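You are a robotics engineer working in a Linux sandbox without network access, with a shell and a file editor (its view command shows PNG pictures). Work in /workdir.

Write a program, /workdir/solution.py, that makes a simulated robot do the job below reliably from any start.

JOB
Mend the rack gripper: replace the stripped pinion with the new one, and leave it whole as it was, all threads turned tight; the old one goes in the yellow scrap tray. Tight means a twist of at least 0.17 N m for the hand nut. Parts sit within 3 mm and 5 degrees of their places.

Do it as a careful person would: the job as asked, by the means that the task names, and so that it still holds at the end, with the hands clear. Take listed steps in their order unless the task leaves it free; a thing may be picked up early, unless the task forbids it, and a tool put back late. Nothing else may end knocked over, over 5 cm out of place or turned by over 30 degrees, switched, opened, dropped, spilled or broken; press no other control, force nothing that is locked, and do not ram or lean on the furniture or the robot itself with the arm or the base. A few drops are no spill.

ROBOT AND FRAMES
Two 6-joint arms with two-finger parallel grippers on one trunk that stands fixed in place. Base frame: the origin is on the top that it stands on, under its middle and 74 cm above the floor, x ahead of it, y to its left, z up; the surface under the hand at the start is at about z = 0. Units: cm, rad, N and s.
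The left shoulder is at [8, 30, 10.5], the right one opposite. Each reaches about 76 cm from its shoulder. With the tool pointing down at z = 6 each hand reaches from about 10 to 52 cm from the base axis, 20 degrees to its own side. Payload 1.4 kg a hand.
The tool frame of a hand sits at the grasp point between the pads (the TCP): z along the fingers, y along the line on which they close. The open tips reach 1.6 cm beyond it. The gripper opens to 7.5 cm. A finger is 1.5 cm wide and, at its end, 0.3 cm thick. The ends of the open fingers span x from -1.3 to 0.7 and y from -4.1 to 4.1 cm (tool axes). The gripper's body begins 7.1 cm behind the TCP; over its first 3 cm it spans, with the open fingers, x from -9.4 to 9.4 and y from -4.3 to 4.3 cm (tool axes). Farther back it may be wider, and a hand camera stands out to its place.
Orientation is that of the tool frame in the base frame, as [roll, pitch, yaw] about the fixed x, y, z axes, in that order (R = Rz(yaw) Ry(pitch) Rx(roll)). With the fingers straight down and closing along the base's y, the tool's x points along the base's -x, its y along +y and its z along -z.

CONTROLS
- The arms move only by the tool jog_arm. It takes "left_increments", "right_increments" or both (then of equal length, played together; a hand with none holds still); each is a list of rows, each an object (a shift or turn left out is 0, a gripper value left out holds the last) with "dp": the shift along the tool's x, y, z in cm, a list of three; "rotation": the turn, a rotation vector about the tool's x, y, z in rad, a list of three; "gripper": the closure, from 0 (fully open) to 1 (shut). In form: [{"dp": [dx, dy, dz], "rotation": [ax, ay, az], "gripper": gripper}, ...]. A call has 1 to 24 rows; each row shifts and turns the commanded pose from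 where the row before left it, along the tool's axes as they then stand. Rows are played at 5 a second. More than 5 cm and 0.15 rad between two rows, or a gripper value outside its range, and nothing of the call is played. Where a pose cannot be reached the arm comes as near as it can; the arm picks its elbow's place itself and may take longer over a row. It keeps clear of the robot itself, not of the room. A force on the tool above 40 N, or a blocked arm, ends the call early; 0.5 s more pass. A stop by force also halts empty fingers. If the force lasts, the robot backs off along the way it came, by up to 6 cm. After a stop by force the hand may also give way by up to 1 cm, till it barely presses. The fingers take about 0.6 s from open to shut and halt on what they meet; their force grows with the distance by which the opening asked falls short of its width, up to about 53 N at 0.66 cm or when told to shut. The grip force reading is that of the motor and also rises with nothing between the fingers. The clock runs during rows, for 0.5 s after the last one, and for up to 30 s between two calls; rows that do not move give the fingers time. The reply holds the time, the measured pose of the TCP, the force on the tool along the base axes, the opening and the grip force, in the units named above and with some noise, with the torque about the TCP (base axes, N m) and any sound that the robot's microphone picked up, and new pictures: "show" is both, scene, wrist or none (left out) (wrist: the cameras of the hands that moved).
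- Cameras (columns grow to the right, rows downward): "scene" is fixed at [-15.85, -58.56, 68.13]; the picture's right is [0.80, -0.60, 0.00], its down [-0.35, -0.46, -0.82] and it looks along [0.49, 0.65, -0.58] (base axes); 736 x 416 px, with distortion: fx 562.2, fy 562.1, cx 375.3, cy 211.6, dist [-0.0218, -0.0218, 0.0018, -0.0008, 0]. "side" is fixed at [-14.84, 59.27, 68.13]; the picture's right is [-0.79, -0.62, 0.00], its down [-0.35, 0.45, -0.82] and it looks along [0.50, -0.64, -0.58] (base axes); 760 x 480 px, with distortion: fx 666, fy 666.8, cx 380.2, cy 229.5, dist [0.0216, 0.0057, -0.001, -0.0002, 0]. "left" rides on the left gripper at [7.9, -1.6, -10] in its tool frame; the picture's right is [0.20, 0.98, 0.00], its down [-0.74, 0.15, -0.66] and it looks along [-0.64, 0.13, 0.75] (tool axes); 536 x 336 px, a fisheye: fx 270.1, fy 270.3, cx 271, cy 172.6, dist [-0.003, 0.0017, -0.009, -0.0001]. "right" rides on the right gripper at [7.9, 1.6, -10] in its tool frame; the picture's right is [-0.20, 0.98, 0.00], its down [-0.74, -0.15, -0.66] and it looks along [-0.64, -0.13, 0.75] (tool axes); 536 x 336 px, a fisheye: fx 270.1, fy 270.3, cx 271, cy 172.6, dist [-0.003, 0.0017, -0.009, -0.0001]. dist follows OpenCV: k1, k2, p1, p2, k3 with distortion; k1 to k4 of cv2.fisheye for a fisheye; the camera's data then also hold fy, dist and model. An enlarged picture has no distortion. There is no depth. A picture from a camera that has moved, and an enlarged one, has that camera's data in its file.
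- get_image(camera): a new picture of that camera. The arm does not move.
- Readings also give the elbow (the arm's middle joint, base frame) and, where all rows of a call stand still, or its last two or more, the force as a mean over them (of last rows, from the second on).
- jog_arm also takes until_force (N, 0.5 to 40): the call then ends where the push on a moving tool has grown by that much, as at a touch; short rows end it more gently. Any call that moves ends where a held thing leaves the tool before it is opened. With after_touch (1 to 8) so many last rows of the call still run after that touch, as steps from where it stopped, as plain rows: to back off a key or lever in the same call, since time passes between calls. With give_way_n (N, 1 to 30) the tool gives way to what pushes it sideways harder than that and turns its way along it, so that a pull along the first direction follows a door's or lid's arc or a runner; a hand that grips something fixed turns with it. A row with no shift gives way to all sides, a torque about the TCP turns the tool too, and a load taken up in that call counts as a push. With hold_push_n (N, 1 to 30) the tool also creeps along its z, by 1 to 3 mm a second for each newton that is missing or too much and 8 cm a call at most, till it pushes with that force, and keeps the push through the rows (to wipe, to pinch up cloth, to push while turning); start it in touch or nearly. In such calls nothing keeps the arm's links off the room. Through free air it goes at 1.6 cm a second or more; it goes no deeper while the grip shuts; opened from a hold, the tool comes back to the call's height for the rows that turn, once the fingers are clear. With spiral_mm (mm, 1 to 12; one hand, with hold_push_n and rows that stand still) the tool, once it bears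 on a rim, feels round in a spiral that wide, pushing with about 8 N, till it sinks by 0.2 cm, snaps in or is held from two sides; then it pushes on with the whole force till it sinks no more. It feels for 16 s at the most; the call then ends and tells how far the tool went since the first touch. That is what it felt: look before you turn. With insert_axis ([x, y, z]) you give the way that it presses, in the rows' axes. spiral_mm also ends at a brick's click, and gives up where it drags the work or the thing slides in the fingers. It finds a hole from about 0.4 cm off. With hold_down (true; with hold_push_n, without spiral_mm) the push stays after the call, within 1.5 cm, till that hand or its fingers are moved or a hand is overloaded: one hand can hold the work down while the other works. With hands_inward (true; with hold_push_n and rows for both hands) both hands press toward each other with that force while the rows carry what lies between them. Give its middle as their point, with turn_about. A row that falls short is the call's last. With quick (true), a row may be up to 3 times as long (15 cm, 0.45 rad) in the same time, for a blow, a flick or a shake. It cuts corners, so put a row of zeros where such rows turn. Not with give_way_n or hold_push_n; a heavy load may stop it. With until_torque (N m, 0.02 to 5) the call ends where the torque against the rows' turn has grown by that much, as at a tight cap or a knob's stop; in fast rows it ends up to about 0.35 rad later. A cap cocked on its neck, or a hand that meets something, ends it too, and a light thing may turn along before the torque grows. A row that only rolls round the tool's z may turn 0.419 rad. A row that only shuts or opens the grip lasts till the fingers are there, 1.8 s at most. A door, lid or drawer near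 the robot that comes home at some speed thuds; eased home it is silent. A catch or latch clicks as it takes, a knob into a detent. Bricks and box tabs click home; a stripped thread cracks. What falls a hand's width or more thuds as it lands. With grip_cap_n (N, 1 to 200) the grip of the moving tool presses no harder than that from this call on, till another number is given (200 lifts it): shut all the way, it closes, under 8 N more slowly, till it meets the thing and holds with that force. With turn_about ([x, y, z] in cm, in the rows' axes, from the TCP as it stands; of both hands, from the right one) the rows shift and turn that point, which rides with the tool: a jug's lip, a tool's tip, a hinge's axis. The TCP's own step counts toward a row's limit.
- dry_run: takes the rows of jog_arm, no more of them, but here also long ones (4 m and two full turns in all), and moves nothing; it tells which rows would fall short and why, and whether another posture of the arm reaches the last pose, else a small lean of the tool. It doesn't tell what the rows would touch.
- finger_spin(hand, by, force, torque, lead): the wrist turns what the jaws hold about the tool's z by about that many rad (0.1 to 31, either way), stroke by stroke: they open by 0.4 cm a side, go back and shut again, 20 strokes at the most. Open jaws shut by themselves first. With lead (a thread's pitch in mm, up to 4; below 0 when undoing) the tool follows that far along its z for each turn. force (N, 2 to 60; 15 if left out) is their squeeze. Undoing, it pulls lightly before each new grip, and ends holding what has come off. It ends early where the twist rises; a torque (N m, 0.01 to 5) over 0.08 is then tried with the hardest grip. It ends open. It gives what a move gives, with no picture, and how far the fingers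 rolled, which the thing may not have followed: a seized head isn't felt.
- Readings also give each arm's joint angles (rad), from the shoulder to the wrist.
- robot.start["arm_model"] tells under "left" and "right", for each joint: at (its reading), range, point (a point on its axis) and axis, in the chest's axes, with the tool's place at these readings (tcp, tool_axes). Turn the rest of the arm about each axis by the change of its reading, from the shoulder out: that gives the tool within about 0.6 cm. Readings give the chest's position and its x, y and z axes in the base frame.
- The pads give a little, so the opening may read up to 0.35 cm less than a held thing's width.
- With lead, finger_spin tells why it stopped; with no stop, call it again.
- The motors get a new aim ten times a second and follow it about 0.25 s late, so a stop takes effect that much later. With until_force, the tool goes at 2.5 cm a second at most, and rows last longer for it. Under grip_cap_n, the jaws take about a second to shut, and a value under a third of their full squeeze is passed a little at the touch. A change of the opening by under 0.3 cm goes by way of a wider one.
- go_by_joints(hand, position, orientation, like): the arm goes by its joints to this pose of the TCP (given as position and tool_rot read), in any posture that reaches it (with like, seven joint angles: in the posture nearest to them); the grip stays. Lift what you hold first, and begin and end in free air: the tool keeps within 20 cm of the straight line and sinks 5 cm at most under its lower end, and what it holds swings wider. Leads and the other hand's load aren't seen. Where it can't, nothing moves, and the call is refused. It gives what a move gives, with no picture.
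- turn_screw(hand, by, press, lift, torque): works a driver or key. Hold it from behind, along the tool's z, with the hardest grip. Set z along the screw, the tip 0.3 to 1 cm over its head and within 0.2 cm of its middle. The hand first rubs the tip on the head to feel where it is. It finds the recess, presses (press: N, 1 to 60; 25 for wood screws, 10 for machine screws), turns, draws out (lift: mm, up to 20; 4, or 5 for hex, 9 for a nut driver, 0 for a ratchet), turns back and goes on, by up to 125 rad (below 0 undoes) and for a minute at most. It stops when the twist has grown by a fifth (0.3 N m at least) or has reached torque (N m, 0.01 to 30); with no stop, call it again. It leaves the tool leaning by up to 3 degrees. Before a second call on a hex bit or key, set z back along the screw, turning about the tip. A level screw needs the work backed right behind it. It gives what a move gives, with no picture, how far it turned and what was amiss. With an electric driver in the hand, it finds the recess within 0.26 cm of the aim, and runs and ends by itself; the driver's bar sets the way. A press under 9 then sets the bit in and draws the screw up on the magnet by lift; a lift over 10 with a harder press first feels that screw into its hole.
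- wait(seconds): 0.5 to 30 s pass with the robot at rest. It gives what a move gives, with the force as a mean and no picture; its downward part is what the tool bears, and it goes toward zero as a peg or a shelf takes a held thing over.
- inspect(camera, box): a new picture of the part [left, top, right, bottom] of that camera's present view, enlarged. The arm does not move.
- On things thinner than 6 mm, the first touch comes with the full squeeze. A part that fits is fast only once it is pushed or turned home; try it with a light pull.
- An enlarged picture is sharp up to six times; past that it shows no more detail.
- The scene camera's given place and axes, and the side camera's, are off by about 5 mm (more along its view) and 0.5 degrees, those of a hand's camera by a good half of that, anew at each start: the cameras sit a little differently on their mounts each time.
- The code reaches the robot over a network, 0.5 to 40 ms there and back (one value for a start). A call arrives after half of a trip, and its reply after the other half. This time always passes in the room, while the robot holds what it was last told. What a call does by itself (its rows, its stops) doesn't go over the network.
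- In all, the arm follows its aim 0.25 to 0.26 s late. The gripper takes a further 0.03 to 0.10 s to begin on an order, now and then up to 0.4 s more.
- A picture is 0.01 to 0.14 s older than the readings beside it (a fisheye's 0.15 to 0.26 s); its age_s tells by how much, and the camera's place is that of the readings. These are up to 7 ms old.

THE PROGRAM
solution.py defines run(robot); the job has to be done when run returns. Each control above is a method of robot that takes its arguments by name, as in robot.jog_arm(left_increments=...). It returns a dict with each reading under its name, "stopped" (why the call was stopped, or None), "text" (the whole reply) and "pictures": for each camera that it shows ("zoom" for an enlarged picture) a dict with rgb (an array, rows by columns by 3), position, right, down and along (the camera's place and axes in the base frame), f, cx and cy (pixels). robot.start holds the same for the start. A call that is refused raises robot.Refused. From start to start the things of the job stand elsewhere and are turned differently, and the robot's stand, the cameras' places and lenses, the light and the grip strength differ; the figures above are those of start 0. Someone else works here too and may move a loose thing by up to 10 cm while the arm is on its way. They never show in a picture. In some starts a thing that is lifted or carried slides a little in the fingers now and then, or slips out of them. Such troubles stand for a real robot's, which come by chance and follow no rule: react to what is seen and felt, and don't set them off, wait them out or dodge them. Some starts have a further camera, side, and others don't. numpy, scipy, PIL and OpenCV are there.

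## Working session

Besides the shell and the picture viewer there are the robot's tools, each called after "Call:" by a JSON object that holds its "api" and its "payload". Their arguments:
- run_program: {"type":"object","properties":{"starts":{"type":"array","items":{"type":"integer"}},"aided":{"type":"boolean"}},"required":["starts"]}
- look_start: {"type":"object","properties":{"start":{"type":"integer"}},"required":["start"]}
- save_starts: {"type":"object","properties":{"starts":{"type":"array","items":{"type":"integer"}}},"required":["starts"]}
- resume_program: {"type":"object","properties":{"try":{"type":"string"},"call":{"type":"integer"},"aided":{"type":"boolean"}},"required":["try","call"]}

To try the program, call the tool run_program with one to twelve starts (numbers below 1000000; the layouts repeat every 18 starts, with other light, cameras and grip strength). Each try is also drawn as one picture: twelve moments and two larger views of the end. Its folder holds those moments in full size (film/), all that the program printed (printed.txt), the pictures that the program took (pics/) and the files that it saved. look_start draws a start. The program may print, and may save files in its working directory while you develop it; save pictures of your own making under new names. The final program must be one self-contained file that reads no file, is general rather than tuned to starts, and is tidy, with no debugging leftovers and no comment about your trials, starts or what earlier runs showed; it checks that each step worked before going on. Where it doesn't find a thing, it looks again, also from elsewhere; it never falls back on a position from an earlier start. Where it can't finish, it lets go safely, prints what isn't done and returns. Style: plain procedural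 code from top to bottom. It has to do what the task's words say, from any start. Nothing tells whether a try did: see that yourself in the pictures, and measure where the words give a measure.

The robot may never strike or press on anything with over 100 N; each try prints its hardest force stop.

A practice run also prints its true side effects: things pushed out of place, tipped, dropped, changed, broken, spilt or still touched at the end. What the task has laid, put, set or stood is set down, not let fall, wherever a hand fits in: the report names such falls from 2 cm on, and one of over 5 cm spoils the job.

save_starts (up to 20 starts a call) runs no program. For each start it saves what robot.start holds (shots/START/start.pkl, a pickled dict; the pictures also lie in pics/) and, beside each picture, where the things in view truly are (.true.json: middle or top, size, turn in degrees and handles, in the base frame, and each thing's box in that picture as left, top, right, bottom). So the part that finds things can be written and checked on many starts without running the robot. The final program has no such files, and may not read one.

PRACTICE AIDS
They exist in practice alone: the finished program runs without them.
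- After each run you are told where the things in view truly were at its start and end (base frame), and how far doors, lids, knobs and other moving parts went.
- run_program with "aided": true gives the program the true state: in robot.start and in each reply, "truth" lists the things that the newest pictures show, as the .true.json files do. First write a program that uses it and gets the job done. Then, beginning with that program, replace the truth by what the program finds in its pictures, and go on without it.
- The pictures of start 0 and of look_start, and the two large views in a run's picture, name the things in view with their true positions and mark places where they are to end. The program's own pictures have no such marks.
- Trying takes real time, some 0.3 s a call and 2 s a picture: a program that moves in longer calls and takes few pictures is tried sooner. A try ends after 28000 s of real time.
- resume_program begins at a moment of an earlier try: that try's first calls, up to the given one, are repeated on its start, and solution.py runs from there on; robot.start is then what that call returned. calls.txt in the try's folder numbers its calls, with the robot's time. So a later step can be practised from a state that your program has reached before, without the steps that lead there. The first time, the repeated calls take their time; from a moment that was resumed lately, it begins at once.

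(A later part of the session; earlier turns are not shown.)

```bash
cd /workdir; cat dev/p5*.py dev/p6*.py
```

```text
# ---------------------------------------------------------------- ways through the room

def part_points(part):
    return carry(part["pose"], part["outline"])


def at_housing(room, place, margin=0.0):
    return footprint(place[:2], room["housing"], (5.6 + margin, 8.6 + margin))


def cell_index(points):
    return np.clip(np.round((points[..., :2] - GRID[0, 0]) / CELL).astype(int), 0, np.array(GRID.shape[:2]) - 1)


def ground(room, without=()):
    """How high things stand over each cell. Where no bare table was seen, a slope is taken to rise from its edge."""
    H, known = room["housing"], room["bare"].copy()
    heights = np.zeros(known.shape, np.float32)
    blocks = [((0, 0), (5.6, 8.6), 0.8), ((0, 0), (4.5, 7.7), DECK)]
    for side, shift in zip((1, -1), room["racks"]):
        blocks += [((side * STUD_X, 0), (0.4, 0.4), STUD_TOP), ((0, side * (FINGER_Y + shift)), (0.9, 0.75), RACK_TOP)]
    for middle, half, top in blocks:
        heights = np.maximum(heights, top * footprint(GRID, H @ frame([*middle, 0]), half))
    posts = [((0, 0), 5.3, 4.6), ((0, 0), 4.6, 6.5), ((0, 0), 3.3, 12)] + [((x, 0), 2.2, 40) for x in range(-13, 0, 2)]
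    posts += [(arm["pivots"][0, :2], 5, 40) for arm in room["arms"].values()]
    for middle, radius, top in posts:
        heights = np.maximum(heights, top * (length(GRID - middle) < radius))
    if room["tray"] is not None:
        away = length(GRID - room["tray"][:2, 3])
        heights = np.maximum(heights, np.where(away < 3.8, 0.4, 3.0) * (away < 8))
    for part in room["parts"]:
        if not part["lost"] and all(arm["held"] is not part for arm in room["arms"].values()):
            points = part_points(part)
            under = np.zeros(known.shape, np.uint8)
            cv2.fillConvexPoly(under, cv2.convexHull(cell_index(points)[:, ::-1].astype(np.int32)), 1)
            known |= widened(under, 1.2) > 0
            if all(part is not other for other in without):
                heights = np.maximum(heights, points[:, 2].max() * under)
    known |= widened(heights, 1.2) > 0
    slope = 1.4 * CELL * (cv2.distanceTransform((~known).astype(np.uint8), cv2.DIST_L2, 3) - 1)
    return np.maximum(heights, slope).astype(np.float32)


def widened(heights, margin):
    size = 2 * round(margin / CELL) + 1
    return cv2.dilate(heights, cv2.getStructuringElement(cv2.MORPH_ELLIPSE, (size, size)))


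def depth_into(heights, T, points):
    """By how much a pose has to rise for the points, given in its axes, to lie above the heights."""
    points = carry(T, points)
    return (heights[tuple(cell_index(points).T)] - np.maximum(points[:, 2], 0)).max()


def best_pose(room, arm, choices, part, need):
    """Of these pairs of a cost and a tool pose, the pose within reach that leaves the hand most room and a clear view.

    The room has to be at least need; below 0 it tells how deep the hand may seem to reach into other things.
    """
    heights = ground(room, [part])
    wider = {margin: widened(heights, margin) for margin in (0.4, 0.8, 1.6, 2.4)}
    points = np.r_[hand_points(part["gape"]), np.linspace([2.5, 0, -1.5], arm["mount"][:3, 3], 8)]
    rated, yaw = [], heading(meant_pose(arm))
    for cost, T in choices:
        margin = max([min(-depth_into(heights, T, points), 0)] + [m for m in wider if depth_into(wider[m], T, points) < 0.02])
        roll = abs(wrap(heading(T) - polar(arm, T[:3, 3])[1]))
        if margin >= need:
            rated.append((cost + 0.35 * roll + 0.5 * abs(wrap(heading(T) - yaw)) - max(margin, 0) - 4 * min(margin, 0), T))
    for _, T in sorted(rated, key=lambda pair: pair[0]):
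        if joints_for(arm, T) is not None and joints_for(arm, raised(T, 3.2), 0.02) is not None:
            return T
    return None


def swing(arm, T, timing):
    """Poses from the present one to T that swing round the arm's base; timing below 1 turns the hand early."""
    ends = []
    for pose in (meant_pose(arm), T):
        radius, bearing = polar(arm, pose[:3, 3])
        tilt = turn_vector(inverse(downward([0, 0, 0], heading(pose)))[:3, :3] @ pose[:3, :3])
        ends.append(np.array([radius, bearing, wrap(heading(pose) - bearing), pose[2, 3], *tilt]))
    change = np.abs(ends[1] - ends[0])
    count = int(max(np.hypot(change[0], change[1] * max(ends[0][0], ends[1][0])), 10 * length(change[[2, 4, 5]]))) + 2
    poses = []
    for share in np.linspace(0, 1, count):
        radius, bearing, _, height, *tilt = ends[0] + share * (ends[1] - ends[0])
        roll = ends[0][2] + np.clip(2 * share - timing if timing in (0, 1) else share, 0, 1) * (ends[1][2] - ends[0][2])
        place = arm["pivots"][0, :2] + radius * np.array([np.cos(bearing), np.sin(bearing)])
        poses.append(downward([*place, height], bearing + roll) @ frame(rotation=turn(tilt)))
    return poses


def way_to(room, arm, T):
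    """Joint angles that take the hand up, over whatever stands in its way, and down to T."""
    here = meant_pose(arm)
    change = difference(T, here)
    if length(change[:2]) < 1.5 and length(change[3:]) < 0.3:
        return straight(arm, here, T, 1.5)
    heights = np.maximum(widened(ground(room), 1.2), 2) + 1
    points = hand_points(arm["opening"])
    if arm["held"]:
        points = np.r_[points, carry(arm["hold"], arm["held"]["outline"])]
    routes = []
    for timing in (0.5, 0, 1):
        poses = swing(arm, T, timing)
        levels = np.array([pose[2, 3] + depth_into(heights, pose, points) for pose in poses])
        routes.append((levels.max() + 0.3 * (timing != 0.5), poses, maximum_filter1d(levels, 7)))
    top, poses, levels = min(routes, key=lambda route: route[0])
    if top > 26:
        raise NoWay(f"the {arm['hand']} hand has no clear way to {np.round(T[:3, 3], 1)}")
    levels = np.maximum(levels, np.minimum(here[2, 3], T[2, 3]))
    levels = np.minimum(np.maximum.accumulate(np.maximum(levels, here[2, 3] - np.arange(len(levels)))),
                        np.maximum.accumulate(np.maximum(levels[::-1], T[2, 3] - np.arange(len(levels))))[::-1])
    poses = [raised(pose, level - pose[2, 3]) for pose, level in zip(poses, levels)]
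    way = straight(arm, here, poses[0], 2)
    way.append(way[-1])
    for before, after in zip(poses[::2], poses[2::2] + poses[-1:]):
        steps = int(max(length(difference(after, before)[:3]) / 3.5, length(difference(after, before)[3:]) / 0.3)) + 1
        way += [leaning_joints(arm, displaced(before, difference(after, before) * (k + 1) / steps)) for k in range(steps)]
    return way + way[-1:] + straight(arm, poses[-1], T, 2)


def travel(robot, room, arm, T):
    way = way_to(room, arm, T)
    play(robot, arm, way + way[-1:])
    correct_aim(arm, 0.7)


def arrive(robot, room, arm, T):
    """Go to the true pose T and come down onto it with every joint from the same side each time."""
    joints = leaning_joints(arm, T)
    fall = np.linalg.solve(forward(arm, joints)[1], [0, 0, 1, 0, 0, 0])
    sway = np.array([0.012, 0, 0, 0, -0.022, 0.022])
    landing = [joints + height * fall + share * sway
               for height, share in ((0.7, 1), (0.7, 1), (0.55, 0.6), (0.35, 0.25), (0.15, 0), (0, 0), (0, 0), (0, 0))]
    play(robot, arm, way_to(room, arm, raised(T, 0.7))[:-1] + landing)
    correct_aim(arm, 0.8)


def open_clear(robot, room, arm, opening):
    """Set the empty fingers; among the housing's parts they are lifted before they spread."""
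    place = meant_pose(arm)[:3, 3]
    if opening > arm["opening"] + 0.3 and at_housing(room, place) and place[2] < 12:
        shift_up(robot, arm, 12.2 - place[2], 1.5)
    if abs(opening - arm["opening"]) > 0.1:
        set_opening(robot, arm, opening)


def rest_pose(arm):
    return downward(arm["pivots"][0] * [1, 1.05, 0] + [19, 0, 15], 0)


def over_housing(room, arm, roll=0.0):
    place = room["housing"][:3, 3] + [0, 0, 13]
    return downward(place, polar(arm, place)[1] + roll)


def withdraw(robot, room, arm):
    if length(meant_pose(arm)[:3, 3] - rest_pose(arm)[:3, 3]) > 3:
        travel(robot, room, arm, rest_pose(arm))


def go_to_look(robot, room, arm, place, swerve=0.0):
    """Hold the hand high, so that its camera sees the place beyond the fingertips."""
    radius, bearing = polar(arm, place)
    stand = np.clip(radius - 4, 20, 32)
    bearing = np.clip(bearing + swerve, -1.3, 1.3)
    position = np.array([*(arm["pivots"][0, :2] + stand * np.array([np.cos(bearing), np.sin(bearing)])), 15.5])
    back = position + [-8 * np.cos(bearing), -8 * np.sin(bearing), 10]
    yaw = bearing + np.clip(wrap(np.arctan2(*(place[:2] - back[:2])[::-1]) - bearing), -1.8, 1.8)
    tilt = np.clip(np.arctan2(length(place[:2] - back[:2]), 25) - 0.45, 0, 0.5)
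    travel(robot, room, arm, downward(position, yaw) @ frame(rotation=turn([0, -tilt, 0])))


# ---------------------------------------------------------------- looking

def view(robot, room, camera, points=None):
    """A new picture; with points, one that is enlarged to take them in. Its screens are solids that hide things."""
    picture = dict(room["cameras"][camera], screens=[])
    arm = room["arms"].get(camera)
    if arm:
        tool = true_pose(arm)
        picture.update(pose=tool @ arm["mount"], screens=placed(tool, finger_shape(arm["opening"]))[1])
    if points is None:
        picture["rgb"] = robot.get_image(camera=camera)["pictures"][camera]["rgb"]
        if not arm or arm["calibrated"]:
            room["bare"] |= cv2.erode(plan_view(picture, "table", 0), np.ones((3, 3), np.uint8)) > 0.9
        return picture
    size, pixels = np.array(picture["rgb"].shape[1::-1]), project(picture, points)
    low = np.clip(pixels.min(0), 0, size - 24)
    box = [int(v) for v in (*low, *np.clip(pixels.max(0), low + 24, size))]
    zoom = robot.inspect(camera=camera, box=box)["pictures"]["zoom"]
    zoom = {"pose": picture["pose"], "screens": picture["screens"], "tones": np.sqrt(255 * zoom["rgb"].astype(np.float32)),
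            **{key: zoom[key] for key in ("rgb", "f", "cx", "cy")}}
    return shrunk(zoom, points.mean(0), 75)


def around(points, margin):
    return (points[:, None] + block((-margin, margin), (-margin, margin), [0])).reshape(-1, 3)


def rack_pose(side, shift):
    return upright([0, side * shift, 0], (side < 0) * np.pi)


def housing_shape(room):
    racks = [placed(rack_pose(side, shift), rack_shape(teeth=False)) for side, shift in zip((1, -1), room["racks"])]
    edges, solids = joined([body_shape()] + racks)
    for part in room["parts"]:
        if part["seated"]:
            solids += placed(inverse(room["housing"]) @ part["pose"], part["shape"])[1]
    return edges, solids


def fit_housing(robot, room, camera, span):
    """An enlarged picture of the housing, where it seems to stand in it, and the fit's quality."""
    H = room["housing"]
    picture = view(robot, room, camera, around(carry(H, block((-4.5, 4.5), (-7, 7), (4, 8))), 0.6 * span))
    guesses = [H]
    if span > 1:
        guesses = [H @ upright([0, 0, z], yaw) for z in span * np.linspace(-0.6, 0.6, 5) for yaw in (-0.09, 0, 0.09)]
    return picture, *find_shape(picture, guesses, housing_shape(room), span, [1.5, 1.5, 1.5, 0.06, 0.06, 0.1], 8)


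def note_housing(room, pose):
    """The housing stands level on the table at this pose, with the parts that sit on it."""
    pose = upright([*pose[:2, 3], 0], heading(pose))
    for part in room["parts"]:
        if part["seated"]:
            part["pose"] = pose @ inverse(room["housing"]) @ part["pose"]
    room["housing"] = pose


def take_bearings(robot, room, arm, span=0.6):
    """Tell from a picture of the housing where the hand truly is, or that the housing has moved; returns the picture."""
    for span in (span, 3):
        picture, T, quality = fit_housing(robot, room, arm["hand"], span)
        if quality > GOOD_FIT:
            change = difference(T, room["housing"])
            if length(change[:2]) > 1.2 or abs(change[5]) > 0.06:
                note_housing(room, T)
            mend = room["housing"] @ inverse(T)
            arm["offsets"] += np.linalg.solve(forward(arm, arm["joints"] + arm["offsets"])[1],
                                              difference(mend @ true_pose(arm), true_pose(arm)))
            return dict(picture, pose=mend @ picture["pose"], screens=[carry(mend, s) for s in picture["screens"]])
    room["housing lost"] = True
    raise Trouble(f"the {arm['hand']} hand's camera does not make out the housing")


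def measure_racks(room, picture):
    """How far each rack's finger stands outward of the place in rack_shape."""
    edges, solids = housing_shape(room)
    picture = dict(picture, screens=picture["screens"] + [carry(room["housing"], s) for s in solids[:5] + solids[9:]])
    for k, side in enumerate((1, -1)):
        guesses = [room["housing"] @ rack_pose(side, shift) for shift in np.arange(-2, 0.9, 0.07)]
        T = best_guesses(picture, guesses, rack_shape(), 0)[0]
        T, quality = fit_shape(picture, T, rack_shape(), [0.02, 0.3, 0.01, 0.001, 0.001, 0.001], (4, 3, 2.5))
        if quality > 0.35:
            room["racks"][k] = side * (inverse(room["housing"]) @ T)[1, 3]


def calibrate_camera(robot, room, arm):
    """Find where the camera sits on the hand from the look of the open fingers."""
    edges = finger_shape(7.5)[0]
    for yaw in (0, 0.9, -0.9, 1.6, -1.6):
        glide(robot, arm, downward(rest_pose(arm)[:3, 3], yaw), 2.5)
        tool = true_pose(arm)
        picture = dict(view(robot, room, arm["hand"], carry(tool, block([0.7], (-4.6, 4.6), (2.5, -2)))), screens=[])
        T, quality = find_shape(picture, [tool], (edges, []), 0.9, [0.4, 0.4, 0.4, 0.006, 0.006, 0.006])
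        if quality > 0.75:
            arm.update(mount=inverse(T) @ picture["pose"], mounted=True)
            return
    raise Trouble(f"the {arm['hand']} hand's camera does not make out its fingers")


def calibrate_arm(robot, room, arm, first):
    """Fit the joints' offsets, and for the first arm the housing's place too, to several views of the housing."""
    H, views = room["housing"], []

    def misfit(x):
        seen = [difference(H @ upright([*x[:2], 0], x[2]) @ tool, forward(arm, joints + x[3:])[0]) for joints, tool in views]
        return np.r_[np.ravel(seen / np.repeat([0.08, 0.006], 3)), x[:3] / [0.8, 0.8, 0.08] * (1 if first else 1000),
                     x[3:] / 0.025]

    def add_view(span):
        _, T, quality = fit_housing(robot, room, arm["hand"], span)
        if quality > GOOD_FIT:
            views.append((arm["joints"], inverse(T) @ true_pose(arm)))
            x = least_squares(misfit, np.zeros(9)).x
            note_housing(room, H @ upright([*x[:2], 0], x[2]))
            arm["offsets"] = x[3:]

    for swerve in (0, 0.25, -0.25):
        if not views:
            go_to_look(robot, room, arm, H[:3, 3], swerve)
            add_view(4)
    if not views:
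        room["housing lost"] = True
        raise Trouble(f"the {arm['hand']} hand's camera does not make out the housing")
    for roll in (1.2, -1.2, 0) if first else ():
        arrive(robot, room, arm, over_housing(room, arm, roll))
        add_view(1.2)
    arm["calibrated"] = True


def fit_part(picture, guesses, part, span, tries=2):
    return find_shape(picture, guesses, part["shape"], span, [1, 1, 1, 0.05, 0.05, 0.2 if part["period"] else 0.001], tries)


def note_pose(room, part, T, quality=1.0):
    """Note where a part is seen, and whether that is its place in the housing; a nut may stand higher on its stud.

    Tells whether the sighting counts: a poor one does not, nor does one of a like part that is known to be there.
    """
    likes = [other for other in room["parts"]
             if other["name"] != part["name"] and other["period"] == part["period"] and not other["lost"]]
    if quality < GOOD_FIT or any(length(T[:3, 3] - other["pose"][:3, 3]) < 1.8 for other in likes):
        return False
    if not askew(T):
        T = upright(T[:3, 3], heading(T))
    place = room["housing"] @ part["place"]
    miss = difference(T, place)
    rise = np.clip(miss[2], 0, THREAD_LENGTH if part["colour"] == "blue" else 0)
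    seated = not askew(T) and length(miss[:2]) < 0.45 and abs(miss[2] - rise) < 0.5
    if part["colour"] == "tinted":
        seated = seated and abs(wrap(heading(T) - heading(place), np.pi)) < 0.1
    part.update(pose=raised(place, rise) if seated else T, seated=seated, lost=False)
    return True


def view_among(robot, room, camera, points):
    """An enlarged picture in which the housing counts as a screen."""
    picture = view(robot, room, camera, points)
    return dict(picture, screens=picture["screens"] + [carry(room["housing"], s) for s in housing_shape(room)[1][:9]])


def sight_part(robot, room, camera, part, span):
    """Look closely at a part that should lie near its noted pose; tells whether it does, and notes how."""
    pose = part["pose"]
    picture = view_among(robot, room, camera, around(part_points(part), span + 0.2))
    guesses = [pose @ upright([0, 0, 0], yaw) for yaw in (np.linspace(-0.19, 0.19, 7) if part["period"] else [0])]
    if part["colour"] == "blue":
        guesses.append(pose @ frame([0, 0, part["height"]], turn([np.pi, 0, 0])))
    return note_pose(room, part, *fit_part(picture, guesses, part, span))


def resting_turns(part):
    """Rotations in which a fallen part may have come to rest."""
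    if part["colour"] == "tinted":
        tilts, ways, yaws = (0.25, 0.5, 0.8, 1.1), 8, np.arange(18) * np.pi / 18
    else:
        tilts, ways, yaws = (0.4, np.pi / 2, 2.1), 16, np.unique(np.arange(3) * part["period"] / 3)
    tips = [(0, 0, 0)] + [(np.pi, 0, 0)] * (part["colour"] != "tinted")
    tips += [tilt * point for tilt in tilts for point in circle(0, 0, 0, 1, ways)[:, :3]]
    return [turn(tip) @ turn([0, 0, yaw]) for tip in tips for yaw in yaws]


def search_for(robot, room, camera, part, place, span):
    """Look for a part that may lie anyhow, on the table or the housing, within span of the line of sight to a place."""
    reach = span + part["radius"]
    picture = view_among(robot, room, camera, place + block((-reach, reach), (-reach, reach), (-1, 1)))
    eye, guesses = picture["pose"][:3, 3], []
    for R in resting_turns(part):
        points = part["outline"] @ R.T
        for level in (0, FLOOR, DECK, 6.2, STUD_TOP):
            middle = eye + (place - eye) * (level + points[:, 2].mean() - points[:, 2].min() - eye[2]) / (place[2] - eye[2])
            if level == 0 or at_housing(room, middle, span):
                guesses.append(frame(middle - points.mean(0), R))
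    coarse = dict(shrunk(picture, place, 40 / part["radius"]), screens=[])
    outline = (part["shape"][0][::3], part["shape"][1])
    fits = [fit_shape(coarse, T, part["shape"], [1, 1, 1, 0.15, 0.15, 0.2 if part["period"] else 0.001], (6, 5, 4, 3, 2.5))
            for T in best_guesses(coarse, guesses, outline, span)[:40]]
    best = [T for T, _ in sorted(fits, key=lambda fit: -fit[1])[:8]]
    return note_pose(room, part, *fit_part(picture, best, part, 0.2, 8))


def check_hold(robot, room, arm):
    """Measure how the part lies in the fingers."""
    part, tool = arm["held"], true_pose(arm)
    picture = view(robot, room, arm["hand"], around(carry(tool @ arm["hold"], part["outline"]), 0.4))
    T, quality = fit_part(picture, [tool @ arm["hold"]], part, 0.6)
    if quality < 0.7:
        guesses = [tool @ frame([0, 0, 1], turn([0, tilt, 0])) @ frame([0, 0, slide - 1]) @ arm["hold"]
                   for tilt in np.linspace(-0.6, 0.6, 9) for slide in (0, 0.4)]
        T, quality = fit_part(picture, guesses, part, 0.8, 6)
    if quality > GOOD_FIT:
        arm["hold"] = inverse(tool) @ T
    return quality > GOOD_FIT
```

```bash
cd /workdir; cat dev/p7*.py dev/p8*.py
```

```text
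# ---------------------------------------------------------------- finding things

def fixed_pictures(robot, room):
    return [(camera, view(robot, room, camera)) for camera in room["cameras"] if camera not in room["arms"]]


def pictures_from_everywhere(robot, room, near):
    """Yields cameras, their pictures and, for a hand's, the place that it looks at: ever more places around near."""
    for x, y, swerve in ((0, 0, 0), (0, 0, 0.4), (0, 13, 0), (0, -13, 0), (-13, 0, 0), (8, 0, 0),
                         (0, 30, 0), (0, -30, 0), (-18, 20, 0), (-18, -20, 0), (0, 0, -0.4)):
        if not swerve:
            yield from ((camera, picture, None) for camera, picture in fixed_pictures(robot, room))
        place = np.array([near[0] + x, near[1] + y, 0])
        arm = min(room["arms"].values(), key=lambda arm: polar(arm, place)[0] - 8 * arm["calibrated"])
        make_ready(robot, room, arm)
        try:
            go_to_look(robot, room, arm, place, swerve)
        except NoWay:
            continue
        if arm["held"] is None:
            open_clear(robot, room, arm, 7.5)
        yield arm["hand"], view(robot, room, arm["hand"]), place


def find_housing(robot, room):
    before = room["housing"]
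    for camera, picture, _ in pictures_from_everywhere(robot, room, before[:2, 3]):
        for score, pose in spot(picture, "red")[:2]:
            if score > 0.1:
                note_housing(room, upright(pose[:3, 3], heading(before) + wrap(heading(pose) - heading(before), np.pi)))
                _, T, quality = fit_housing(robot, room, camera, 2)
                if quality > 0.5:
                    room["housing lost"] = False
                    return note_housing(room, upright(pose[:3, 3], heading(T)))
                note_housing(room, before)
    raise Trouble("the gripper is nowhere to be seen")


def find_tray(robot, room):
    for _, picture, _ in pictures_from_everywhere(robot, room, room["housing"][:2, 3]):
        radius, pose = spot_tray(picture)
        if radius > 3.2:
            room["tray"] = pose
            return
    raise Trouble("the yellow tray is nowhere to be seen")


def recognise(robot, room, camera, picture, part):
    """Try the places in this picture where the part may stand alone; notes it if one of them bears a closer look."""
    for score, pose in spot(picture, part["colour"]):
        trial = dict(part, pose=pose)
        if score > 0.25 and sight_part(robot, room, camera, trial, 1.2) and lean(trial["pose"]) < 0.2:
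            return note_pose(room, part, upright([*trial["pose"][:2, 3], 0], heading(trial["pose"])))
    return False


def find_part(robot, room, part):
    for camera, picture, place in pictures_from_everywhere(robot, room, part["pose"][:2, 3]):
        if recognise(robot, room, camera, picture, part):
            return
        if place is None:
            continue
        if at_housing(room, place, 3):
            take_bearings(robot, room, room["arms"][camera], 1.5)
        places = [(place + [0, 0, 4.5 if at_housing(room, place) else 1], 7)]
        if part["colour"] != "tinted":
            places = [(pose[:3, 3] + [0, 0, 1], 1.2) for score, pose in spot(picture, part["colour"], alone=False)
                      if score > 0.2 and length(pose[:3, 3] - place) < 18]
        if any(search_for(robot, room, camera, part, *where) for where in places):
            return
    raise Trouble(f"the {part['name']} is nowhere to be seen")


def lies_in_tray(robot, room, arm, part):
    """Tells whether the hand's camera sees the tray's yellow all around the part."""
    picture, ring = view(robot, room, arm["hand"]), np.abs(length(GRID - part["pose"][:2, 3]) - 2.5) < 0.5
    return plan_view(picture, "yellow", 1)[ring].mean() > 2 * plan_view(picture, "table", 1)[ring].mean() + 0.15


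def keep_track(robot, room):
    """Note it if someone has moved the tray or the new pinion."""
    for camera, picture in fixed_pictures(robot, room):
        radius, pose = spot_tray(picture)
        if radius > 4.2 and length(pose[:2, 3] - room["tray"][:2, 3]) > 3:
            room["tray"] = pose
        for part in room["parts"]:
            if part["colour"] == "white" and not part["seated"]:
                score, pose = spot(picture, "white")[0]
                if score > 0.75 and length(pose[:2, 3] - part["pose"][:2, 3]) > 3:
                    recognise(robot, room, camera, picture, part)


def make_ready(robot, room, arm):
    for other in room["arms"].values():
        if not other["mounted"]:
            calibrate_camera(robot, room, other)
        elif other is not arm:
            withdraw(robot, room, other)
    if not arm["calibrated"] and not room["housing lost"]:
        calibrate_arm(robot, room, arm, not any(other["calibrated"] for other in room["arms"].values()))


# ---------------------------------------------------------------- handling parts

def grasp_for(room, arm, part, pose, need=0.4, square=True):
    """The best tool pose for taking a part at this pose; None if the arm has none.

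    A grasp that need not be square may lean against the part's axis, and lie off the cover's middle.
    """
    cover, depth = part["colour"] == "tinted", (part["height"] - part["grip"]) / 2
    yaws = (0, np.pi) if cover else YAWS + np.arctan2(pose[2, 1], pose[2, 0] + 1e-6)
    fingers, bottom = hand_points(part["gape"]), carry(pose, part["outline"])[:, 2].min()
    choices = []
    for yaw in yaws:
        middle = pose @ downward([0, 0, part["grip"] + depth], yaw)
        for pitch in [0] if square else np.arange(-20, 20) * np.pi / 20:
            for along in (0, -1.3, 1.3, -2.6, 2.6) if cover and not square else [0]:
                T = middle @ frame([along, 0, 0], turn([0, pitch, 0]))
                if np.pi - lean(T) < MOST_LEAN:
                    sunk = max(bottom + 0.1 - carry(T, fingers + [0, 0, depth - TIP])[:, 2].min(), 0)
                    if sunk < depth + 0.1:
                        choices.append((6 * abs(pitch) + 0.4 * abs(along) + 4 * sunk + 2 * abs(T[2, 1]),
                                        raised(T @ frame([0, 0, depth - TIP]), sunk)))
    return best_pose(room, arm, choices, part, need)


def free_spot(room, part, arms):
    """A bare place near the housing where each of the arms can set the part down and take it again."""
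    H = room["housing"]
    spare = CELL * cv2.distanceTransform(((ground(room, [part]) == 0) & room["bare"]).astype(np.uint8), cv2.DIST_L2, 5)
    cells = GRID[::4, ::4][spare[::4, ::4] > part["radius"] + 2.6]
    costs = length(cells - H[:2, 3] + [5, 0])
    for arm in arms:
        radii = length(cells - arm["pivots"][0, :2])
        costs += 3 * np.maximum(radii - 34, 0) + 3 * np.maximum(19 - radii, 0)
    for cell in cells[np.argsort(costs)[:40]]:
        pose = upright([*cell, 0], heading(H))
        if all(grasp_for(room, arm, part, pose, 1.6) is not None for arm in arms):
            return pose
    raise Trouble(f"there is no free place for the {part['name']}")


def approach_housing(robot, room, arm, T):
    """Before the hand comes down to T among the housing's parts, see from above that it still stands there."""
    if T is not None and at_housing(room, T[:3, 3]) and length(meant_pose(arm)[:2, 3] - T[:2, 3]) > 5:
        travel(robot, room, arm, raised(T, max(12.8 - T[2, 3], 0)))
        take_bearings(robot, room, arm, 1.5)


def hover_over(robot, room, arm, part, choose):
    """Bring the open fingers exactly over a part; choose gives the grasp. Returns it, or None if the part is gone."""
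    open_clear(robot, room, arm, part["gape"])
    approach_housing(robot, room, arm, choose())
    for attempt in range(6):
        grasp, before = choose(), part["pose"]
        if grasp is None:
            return None
        clearance = 1.6 if part["colour"] == "tinted" else 0.7
        hover = grasp @ frame([0, 0, carry(inverse(grasp), part_points(part))[:, 2].min() - TIP - clearance])
        arrive(robot, room, arm, hover)
        if at_housing(room, part["pose"][:3, 3]):
            take_bearings(robot, room, arm)
        if not part["seated"] and not sight_part(robot, room, arm["hand"], part, 0.5 if attempt else 2):
            part["lost"] = True
            return None
        move = part["pose"] @ inverse(before)
        if part["colour"] != "tinted":
            axis = np.cross(before[:3, 2], part["pose"][:3, 2])
            move = frame(part["pose"][:3, 3], turn(axis)) @ frame(-before[:3, 3])
        miss = difference(move @ hover, true_pose(arm))
        alike = before[:3, 2] @ part["pose"][:3, 2] > 0.99
        if alike and length(miss[:2]) < 0.1 + 0.03 * attempt and abs(miss[2]) < 0.3 and abs(miss[5]) < 0.025 + 0.005 * attempt:
            return move @ grasp
    raise Trouble(f"the hand does not settle over the {part['name']}")


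def pick_up(robot, room, arm, part, need, square):
    """Grip a part and lift it clear, unless it is not found where it was or cannot be reached after all."""
    make_ready(robot, room, arm)
    grasp = hover_over(robot, room, arm, part, lambda: grasp_for(room, arm, part, part["pose"], need, square))
    if grasp is None:
        return
    glide(robot, arm, grasp)
    if held_up(arm) > 0.55:
        part["lost"] = True
        raise Trouble(f"the fingers met something on their way down to the {part['name']}")
    part["squeezed"] = part["width"] - 0.7
    set_opening(robot, arm, part["squeezed"])
    if not -0.25 < arm["opening"] - part["width"] < 0.45:
        part["lost"] = True
        raise Trouble(f"the fingers have no proper hold of the {part['name']}")
    hold = inverse(true_pose(arm)) @ part["pose"]
    aside = carry(hold, [0, 0, (part["grip"] + part["height"]) / 2])[1]
    arm.update(held=part, hold=frame([0, -aside, 0]) @ hold)
    part["seated"] = False
    lowest = part_points(part)[:, 2].min()
    shift_up(robot, arm, max(STUD_TOP + 0.7 - lowest, 0.8) if at_housing(room, part["pose"][:3, 3]) else 0.8)


def held_square(arm):
    return np.pi - lean(arm["hold"]) < 0.15 and abs(arm["hold"][0, 3]) < 0.8


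def stance(arm):
    """The frame under the held part, in the tool's, that is level when the part is as upright as the hand can turn it."""
    hold = arm["hold"]
    axis = np.cross([0, 0, -1], hold[:3, 2])
    R = turn(-max(np.pi - lean(hold) - MOST_LEAN, 0) * axis / (length(axis) + 1e-9)) @ hold[:3, :3]
    points = carry(hold, arm["held"]["outline"]) @ R
    lowest = min(points[:, 2].min(), (hand_points(arm["opening"]) @ R)[:, 2].min())
    return frame(R @ [*points[:, :2].mean(0), lowest], R)


def let_go(robot, arm):
    part = arm["held"]
    shift_up(robot, arm, np.clip(held_up(arm) - 0.05, 0, 1))
    if not part["seated"]:
        part["pose"] = true_pose(arm) @ arm["hold"]
    arm["held"] = None
    set_opening(robot, arm, part["gape"])
    shift_up(robot, arm, max(part_points(part)[:, 2].max() + 0.8 + TIP - meant_pose(arm)[2, 3], 0), 0.8)


def placing_for(room, arm, goal, yaws=YAWS, need=0.4):
    below = inverse(stance(arm))
    tool = best_pose(room, arm, [(0, goal @ upright([0, 0, 0], yaw) @ below) for yaw in yaws], arm["held"], need)
    if tool is None:
        raise Trouble(f"the {arm['hand']} hand cannot bring the {arm['held']['name']} to its place")
    return tool


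def set_down(robot, room, arm, goal):
    """Lower the held part till it stands at goal, let it go and see how it lies."""
    part = arm["held"]
    travel(robot, room, arm, raised(placing_for(room, arm, goal), 1.3))
    check_hold(robot, room, arm)
    tool = placing_for(room, arm, goal)
    if length(difference(raised(tool, 1.3), meant_pose(arm))[3:]) > 0.1:
        travel(robot, room, arm, raised(tool, 1.3))
    glide(robot, arm, raised(meant_pose(arm), -0.25 - (meant_pose(arm) @ stance(arm))[2, 3] + goal[2, 3]), 0.3)
    if held_up(arm) > 1.1:
        room["bare"] &= length(GRID - goal[:2, 3]) > part["radius"]
        raise Trouble(f"something is in the way of the {part['name']}")
    for _ in range(5):
        if held_up(arm) < 0.17:
            shift_up(robot, arm, -0.25)
    let_go(robot, arm)
    if lean(part["pose"]) < 0.6:
        part["pose"] = upright([*part["pose"][:2, 3], part_points(part)[:, 2].min()], heading(part["pose"]))
    part["lost"] = not sight_part(robot, room, arm["hand"], part, 0.8)


def take(robot, room, part, wanted):
    """Get the part squarely into the wanted arm's hand; if need be, by way of the table and the other arm."""
    arms = sorted(room["arms"].values(), key=lambda arm: arm is not wanted)
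    for _ in range(8):
        if part["lost"]:
            find_part(robot, room, part)
        kinds = [(-3, True)] if part["seated"] else [(0.4, True), (0.4, False), (0, False), (-3, False)]
        able = ((arm, *kind) for kind in kinds for arm in arms
                if grasp_for(room, arm, part, part["pose"], *kind) is not None)
        arm, need, square = next(able, (None, 0, False))
        if arm is None:
            part["lost"] = True
            raise Trouble(f"neither hand can get at the {part['name']}")
        pick_up(robot, room, arm, part, need, square)
        if arm["held"]:
            if arm is wanted and held_square(arm):
                return
            set_down(robot, room, arm, free_spot(room, part, [arm, wanted]))
    raise Trouble(f"the {part['name']} cannot be picked up")


def press_home(robot, arm, tool, entries):
    """Lower the held part to the tool pose, pausing where it has entered by a little; tells whether it got there."""
    for height in entries:
        glide(robot, arm, raised(tool, height - 0.55), 0.25)
        if held_up(arm) > 0.35:
            return False
    glide(robot, arm, raised(tool, -0.3), 0.3)
    return true_pose(arm)[2, 3] < tool[2, 3] + 0.25


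def seat(robot, room, arm, place, entries):
    """Put the held part on its pin or studs, at this place in the housing. Its foot meets them at the entries' heights."""
    part, entries = arm["held"], np.subtract(entries, place[2, 3])
    yaws = (0, np.pi) if part["colour"] == "tinted" else YAWS
    approach_housing(robot, room, arm, placing_for(room, arm, room["housing"] @ place, yaws, -3))
    for nudge in ((0, 0, 0), (0, 0, 0), (0.12, 0, 0.04), (-0.12, 0, -0.04), (0, 0.12, 0), (0, -0.12, 0)):
        aimed = place @ upright([*nudge[:2], 0], nudge[2] * (part["colour"] == "white"))
        for attempt in range(5):
            arrive(robot, room, arm, raised(placing_for(room, arm, room["housing"] @ aimed, yaws, -3), entries[0] + 0.5))
            take_bearings(robot, room, arm)
            if not (check_hold(robot, room, arm) and held_square(arm)):
                raise Trouble(f"the {part['name']} does not lie right in the fingers")
            tool = placing_for(room, arm, room["housing"] @ aimed, yaws, -3)
            miss = difference(raised(tool, entries[0] + 0.5), true_pose(arm))
            if length(miss[:2]) < 0.06 + 0.015 * attempt and length(miss[3:]) < 0.02 + 0.005 * attempt:
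                break
        if press_home(robot, arm, tool, entries):
            part.update(pose=room["housing"] @ place, seated=True)
            return
        glide(robot, arm, raised(tool, entries[0] + 0.7))
    raise Trouble(f"the {part['name']} does not go into its place")


def confirm_seat(robot, room, arm, part):
    correct_aim(arm, 0.8)
    take_bearings(robot, room, arm)
    part["lost"] = not sight_part(robot, room, arm["hand"], part, 0.5)
    if part["lost"] or not part["seated"]:
        raise Trouble(f"the {part['name']} does not sit in its place")


def push_rack(robot, room, arm, side, shift, miss):
    """Shut the jaws loosely around the place where a rack's finger belongs, which slides it there."""
    def goal():
        poses = [room["housing"] @ downward([0, side * (FINGER_Y + shift), 8.9 + TIP], yaw) for yaw in (0, np.pi)]
        return min(poses, key=lambda T: abs(wrap(heading(T) - polar(arm, T[:3, 3])[1])))

    gape = 2.6 + 2 * abs(miss)
    open_clear(robot, room, arm, gape)
    for _ in range(2):
        arrive(robot, room, arm, raised(goal(), 1.7))
        take_bearings(robot, room, arm)
    glide(robot, arm, goal())
    if held_up(arm) < 0.55:
        for opening in (1.9, 1.45, gape):
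            set_opening(robot, arm, opening)
    shift_up(robot, arm, 2.2, 0.8)


# ---------------------------------------------------------------- threads

def stroke_ends(arm, place):
    """The yaws between which the hand can turn about this place in one stroke."""
    yaws = polar(arm, place)[1] + np.arange(-2.3, 2.31, 0.08)
    stops = np.flatnonzero([True] + [joints_for(arm, downward(place, yaw), 0.05) is None for yaw in yaws] + [True])
    widest = np.diff(stops).argmax()
    if stops[widest + 1] - stops[widest] < 8:
        raise Trouble(f"the {arm['hand']} hand cannot turn at the stud")
    return yaws[stops[widest]], yaws[stops[widest + 1] - 2]


def hand_yaw(arm):
    here = meant_pose(arm)
    return polar(arm, here[:3, 3])[1] + wrap(heading(here) - polar(arm, here[:3, 3])[1])


def stroke(robot, arm, place, yaw, opening=None, **options):
    """Set the fingers, then turn about the upright line through the place, ending there at this yaw."""
    here, first = meant_pose(arm), hand_yaw(arm)
    shares = np.cumsum(np.r_[0.35, np.ones(int(abs(yaw - first) / 0.36)), 0.35])
    way = [leaning_joints(arm, downward(here[:3, 3] + share * (place - here[:3, 3]), first + share * (yaw - first)))
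           for share in shares / shares[-1]]
    return play(robot, arm, way, opening, **options)


def nut_grasp(nut):
    return nut["pose"][:3, 3] + [0, 0, nut["grip"] + TIP]


def comes_off(robot, arm):
    """Pull lightly on the nut; tells whether it follows."""
    before = true_pose(arm)[2, 3]
    for least in (0.08, 0.45):
        shift_up(robot, arm, 0.55, 0.3)
        if true_pose(arm)[2, 3] - before < least:
            return False
    return True


def get_to_nut(robot, room, arm, nut):
    """Lower the open fingers around a nut on its stud; returns the ends of a stroke."""
    make_ready(robot, room, arm)
    ends = stroke_ends(arm, nut_grasp(nut) + [0, 0, 1.5])
    yaw = np.clip(heading(room["housing"]), ends[0] + 0.2, ends[1] - 0.2)
    glide(robot, arm, hover_over(robot, room, arm, nut, lambda: downward(nut_grasp(nut), yaw)), 0.5)
    if held_up(arm) > 0.55:
        raise Trouble(f"the fingers met something on their way down to the {nut['name']}")
    return ends


def unscrew(robot, room, arm, nut):
    """Turn a nut off its stud; ends holding it above the stud."""
    first, last = get_to_nut(robot, room, arm, nut)
    top = DECK + 0.8 + THREAD_LENGTH
    for _ in range(int(60 / (last - first))):
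        stroke(robot, arm, nut_grasp(nut), first, nut["gape"])
        correct_aim(arm, 0.5)
        nut["pose"] = raised(nut["pose"], min(THREAD_LEAD * (last - first), top - nut["pose"][2, 3]))
        nut["squeezed"] = nut["width"] - 0.7
        stroke(robot, arm, nut_grasp(nut), last, nut["squeezed"])
        if arm["opening"] < nut["width"] - 0.3:
            raise Trouble(f"the fingers have no proper hold of the {nut['name']}")
        if nut["pose"][2, 3] > top - 0.05:
            hold = inverse(true_pose(arm)) @ upright([*true_pose(arm)[:2, 3], nut["pose"][2, 3]])
            if comes_off(robot, arm):
                arm.update(held=nut, hold=hold)
                nut["seated"] = False
                return shift_up(robot, arm, 0.5)
    raise Trouble(f"the {nut['name']} does not come off")


def tighten(robot, arm, nut, first):
    """Turn on in small steps; tells whether the twist on the nut has risen well above what counts as tight."""
    if hand_yaw(arm) < first + 0.8:
        stroke(robot, arm, nut_grasp(nut), first + 1.2, nut["gape"])
        set_opening(robot, arm, 0)
    twists = [0]
    while len(twists) < 10 and twists[-1] < 0.33:
        twists.append(stroke(robot, arm, nut_grasp(nut), hand_yaw(arm) - 0.08)[arm["hand"] + "_moment"][2])
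    return np.convolve(twists, [0.5, 0.5]).max() > 0.27


def screw_on(robot, arm, nut):
    """Turn a nut down its stud till it is tight; the fingers are around it."""
    first, last = stroke_ends(arm, nut_grasp(nut) + [0, 0, 1.5])
    for _ in range(int(70 / (last - first))):
        begin = hand_yaw(arm)
        reply = stroke(robot, arm, nut_grasp(nut) - [0, 0, 0.1], first, nut["width"] - 0.7, until_torque=0.15)
        if arm["opening"] < nut["width"] - 0.3:
            raise Trouble(f"the fingers have no proper hold of the {nut['name']}")
        nut["pose"] = raised(nut["pose"], max(THREAD_LEAD * (hand_yaw(arm) - begin), DECK + 0.8 - nut["pose"][2, 3]))
        if reply["stopped"] and tighten(robot, arm, nut, first):
            return
        stroke(robot, arm, nut_grasp(nut), last, nut["gape"])
        correct_aim(arm, 0.5)
    raise Trouble(f"the {nut['name']} does not get tight")
```

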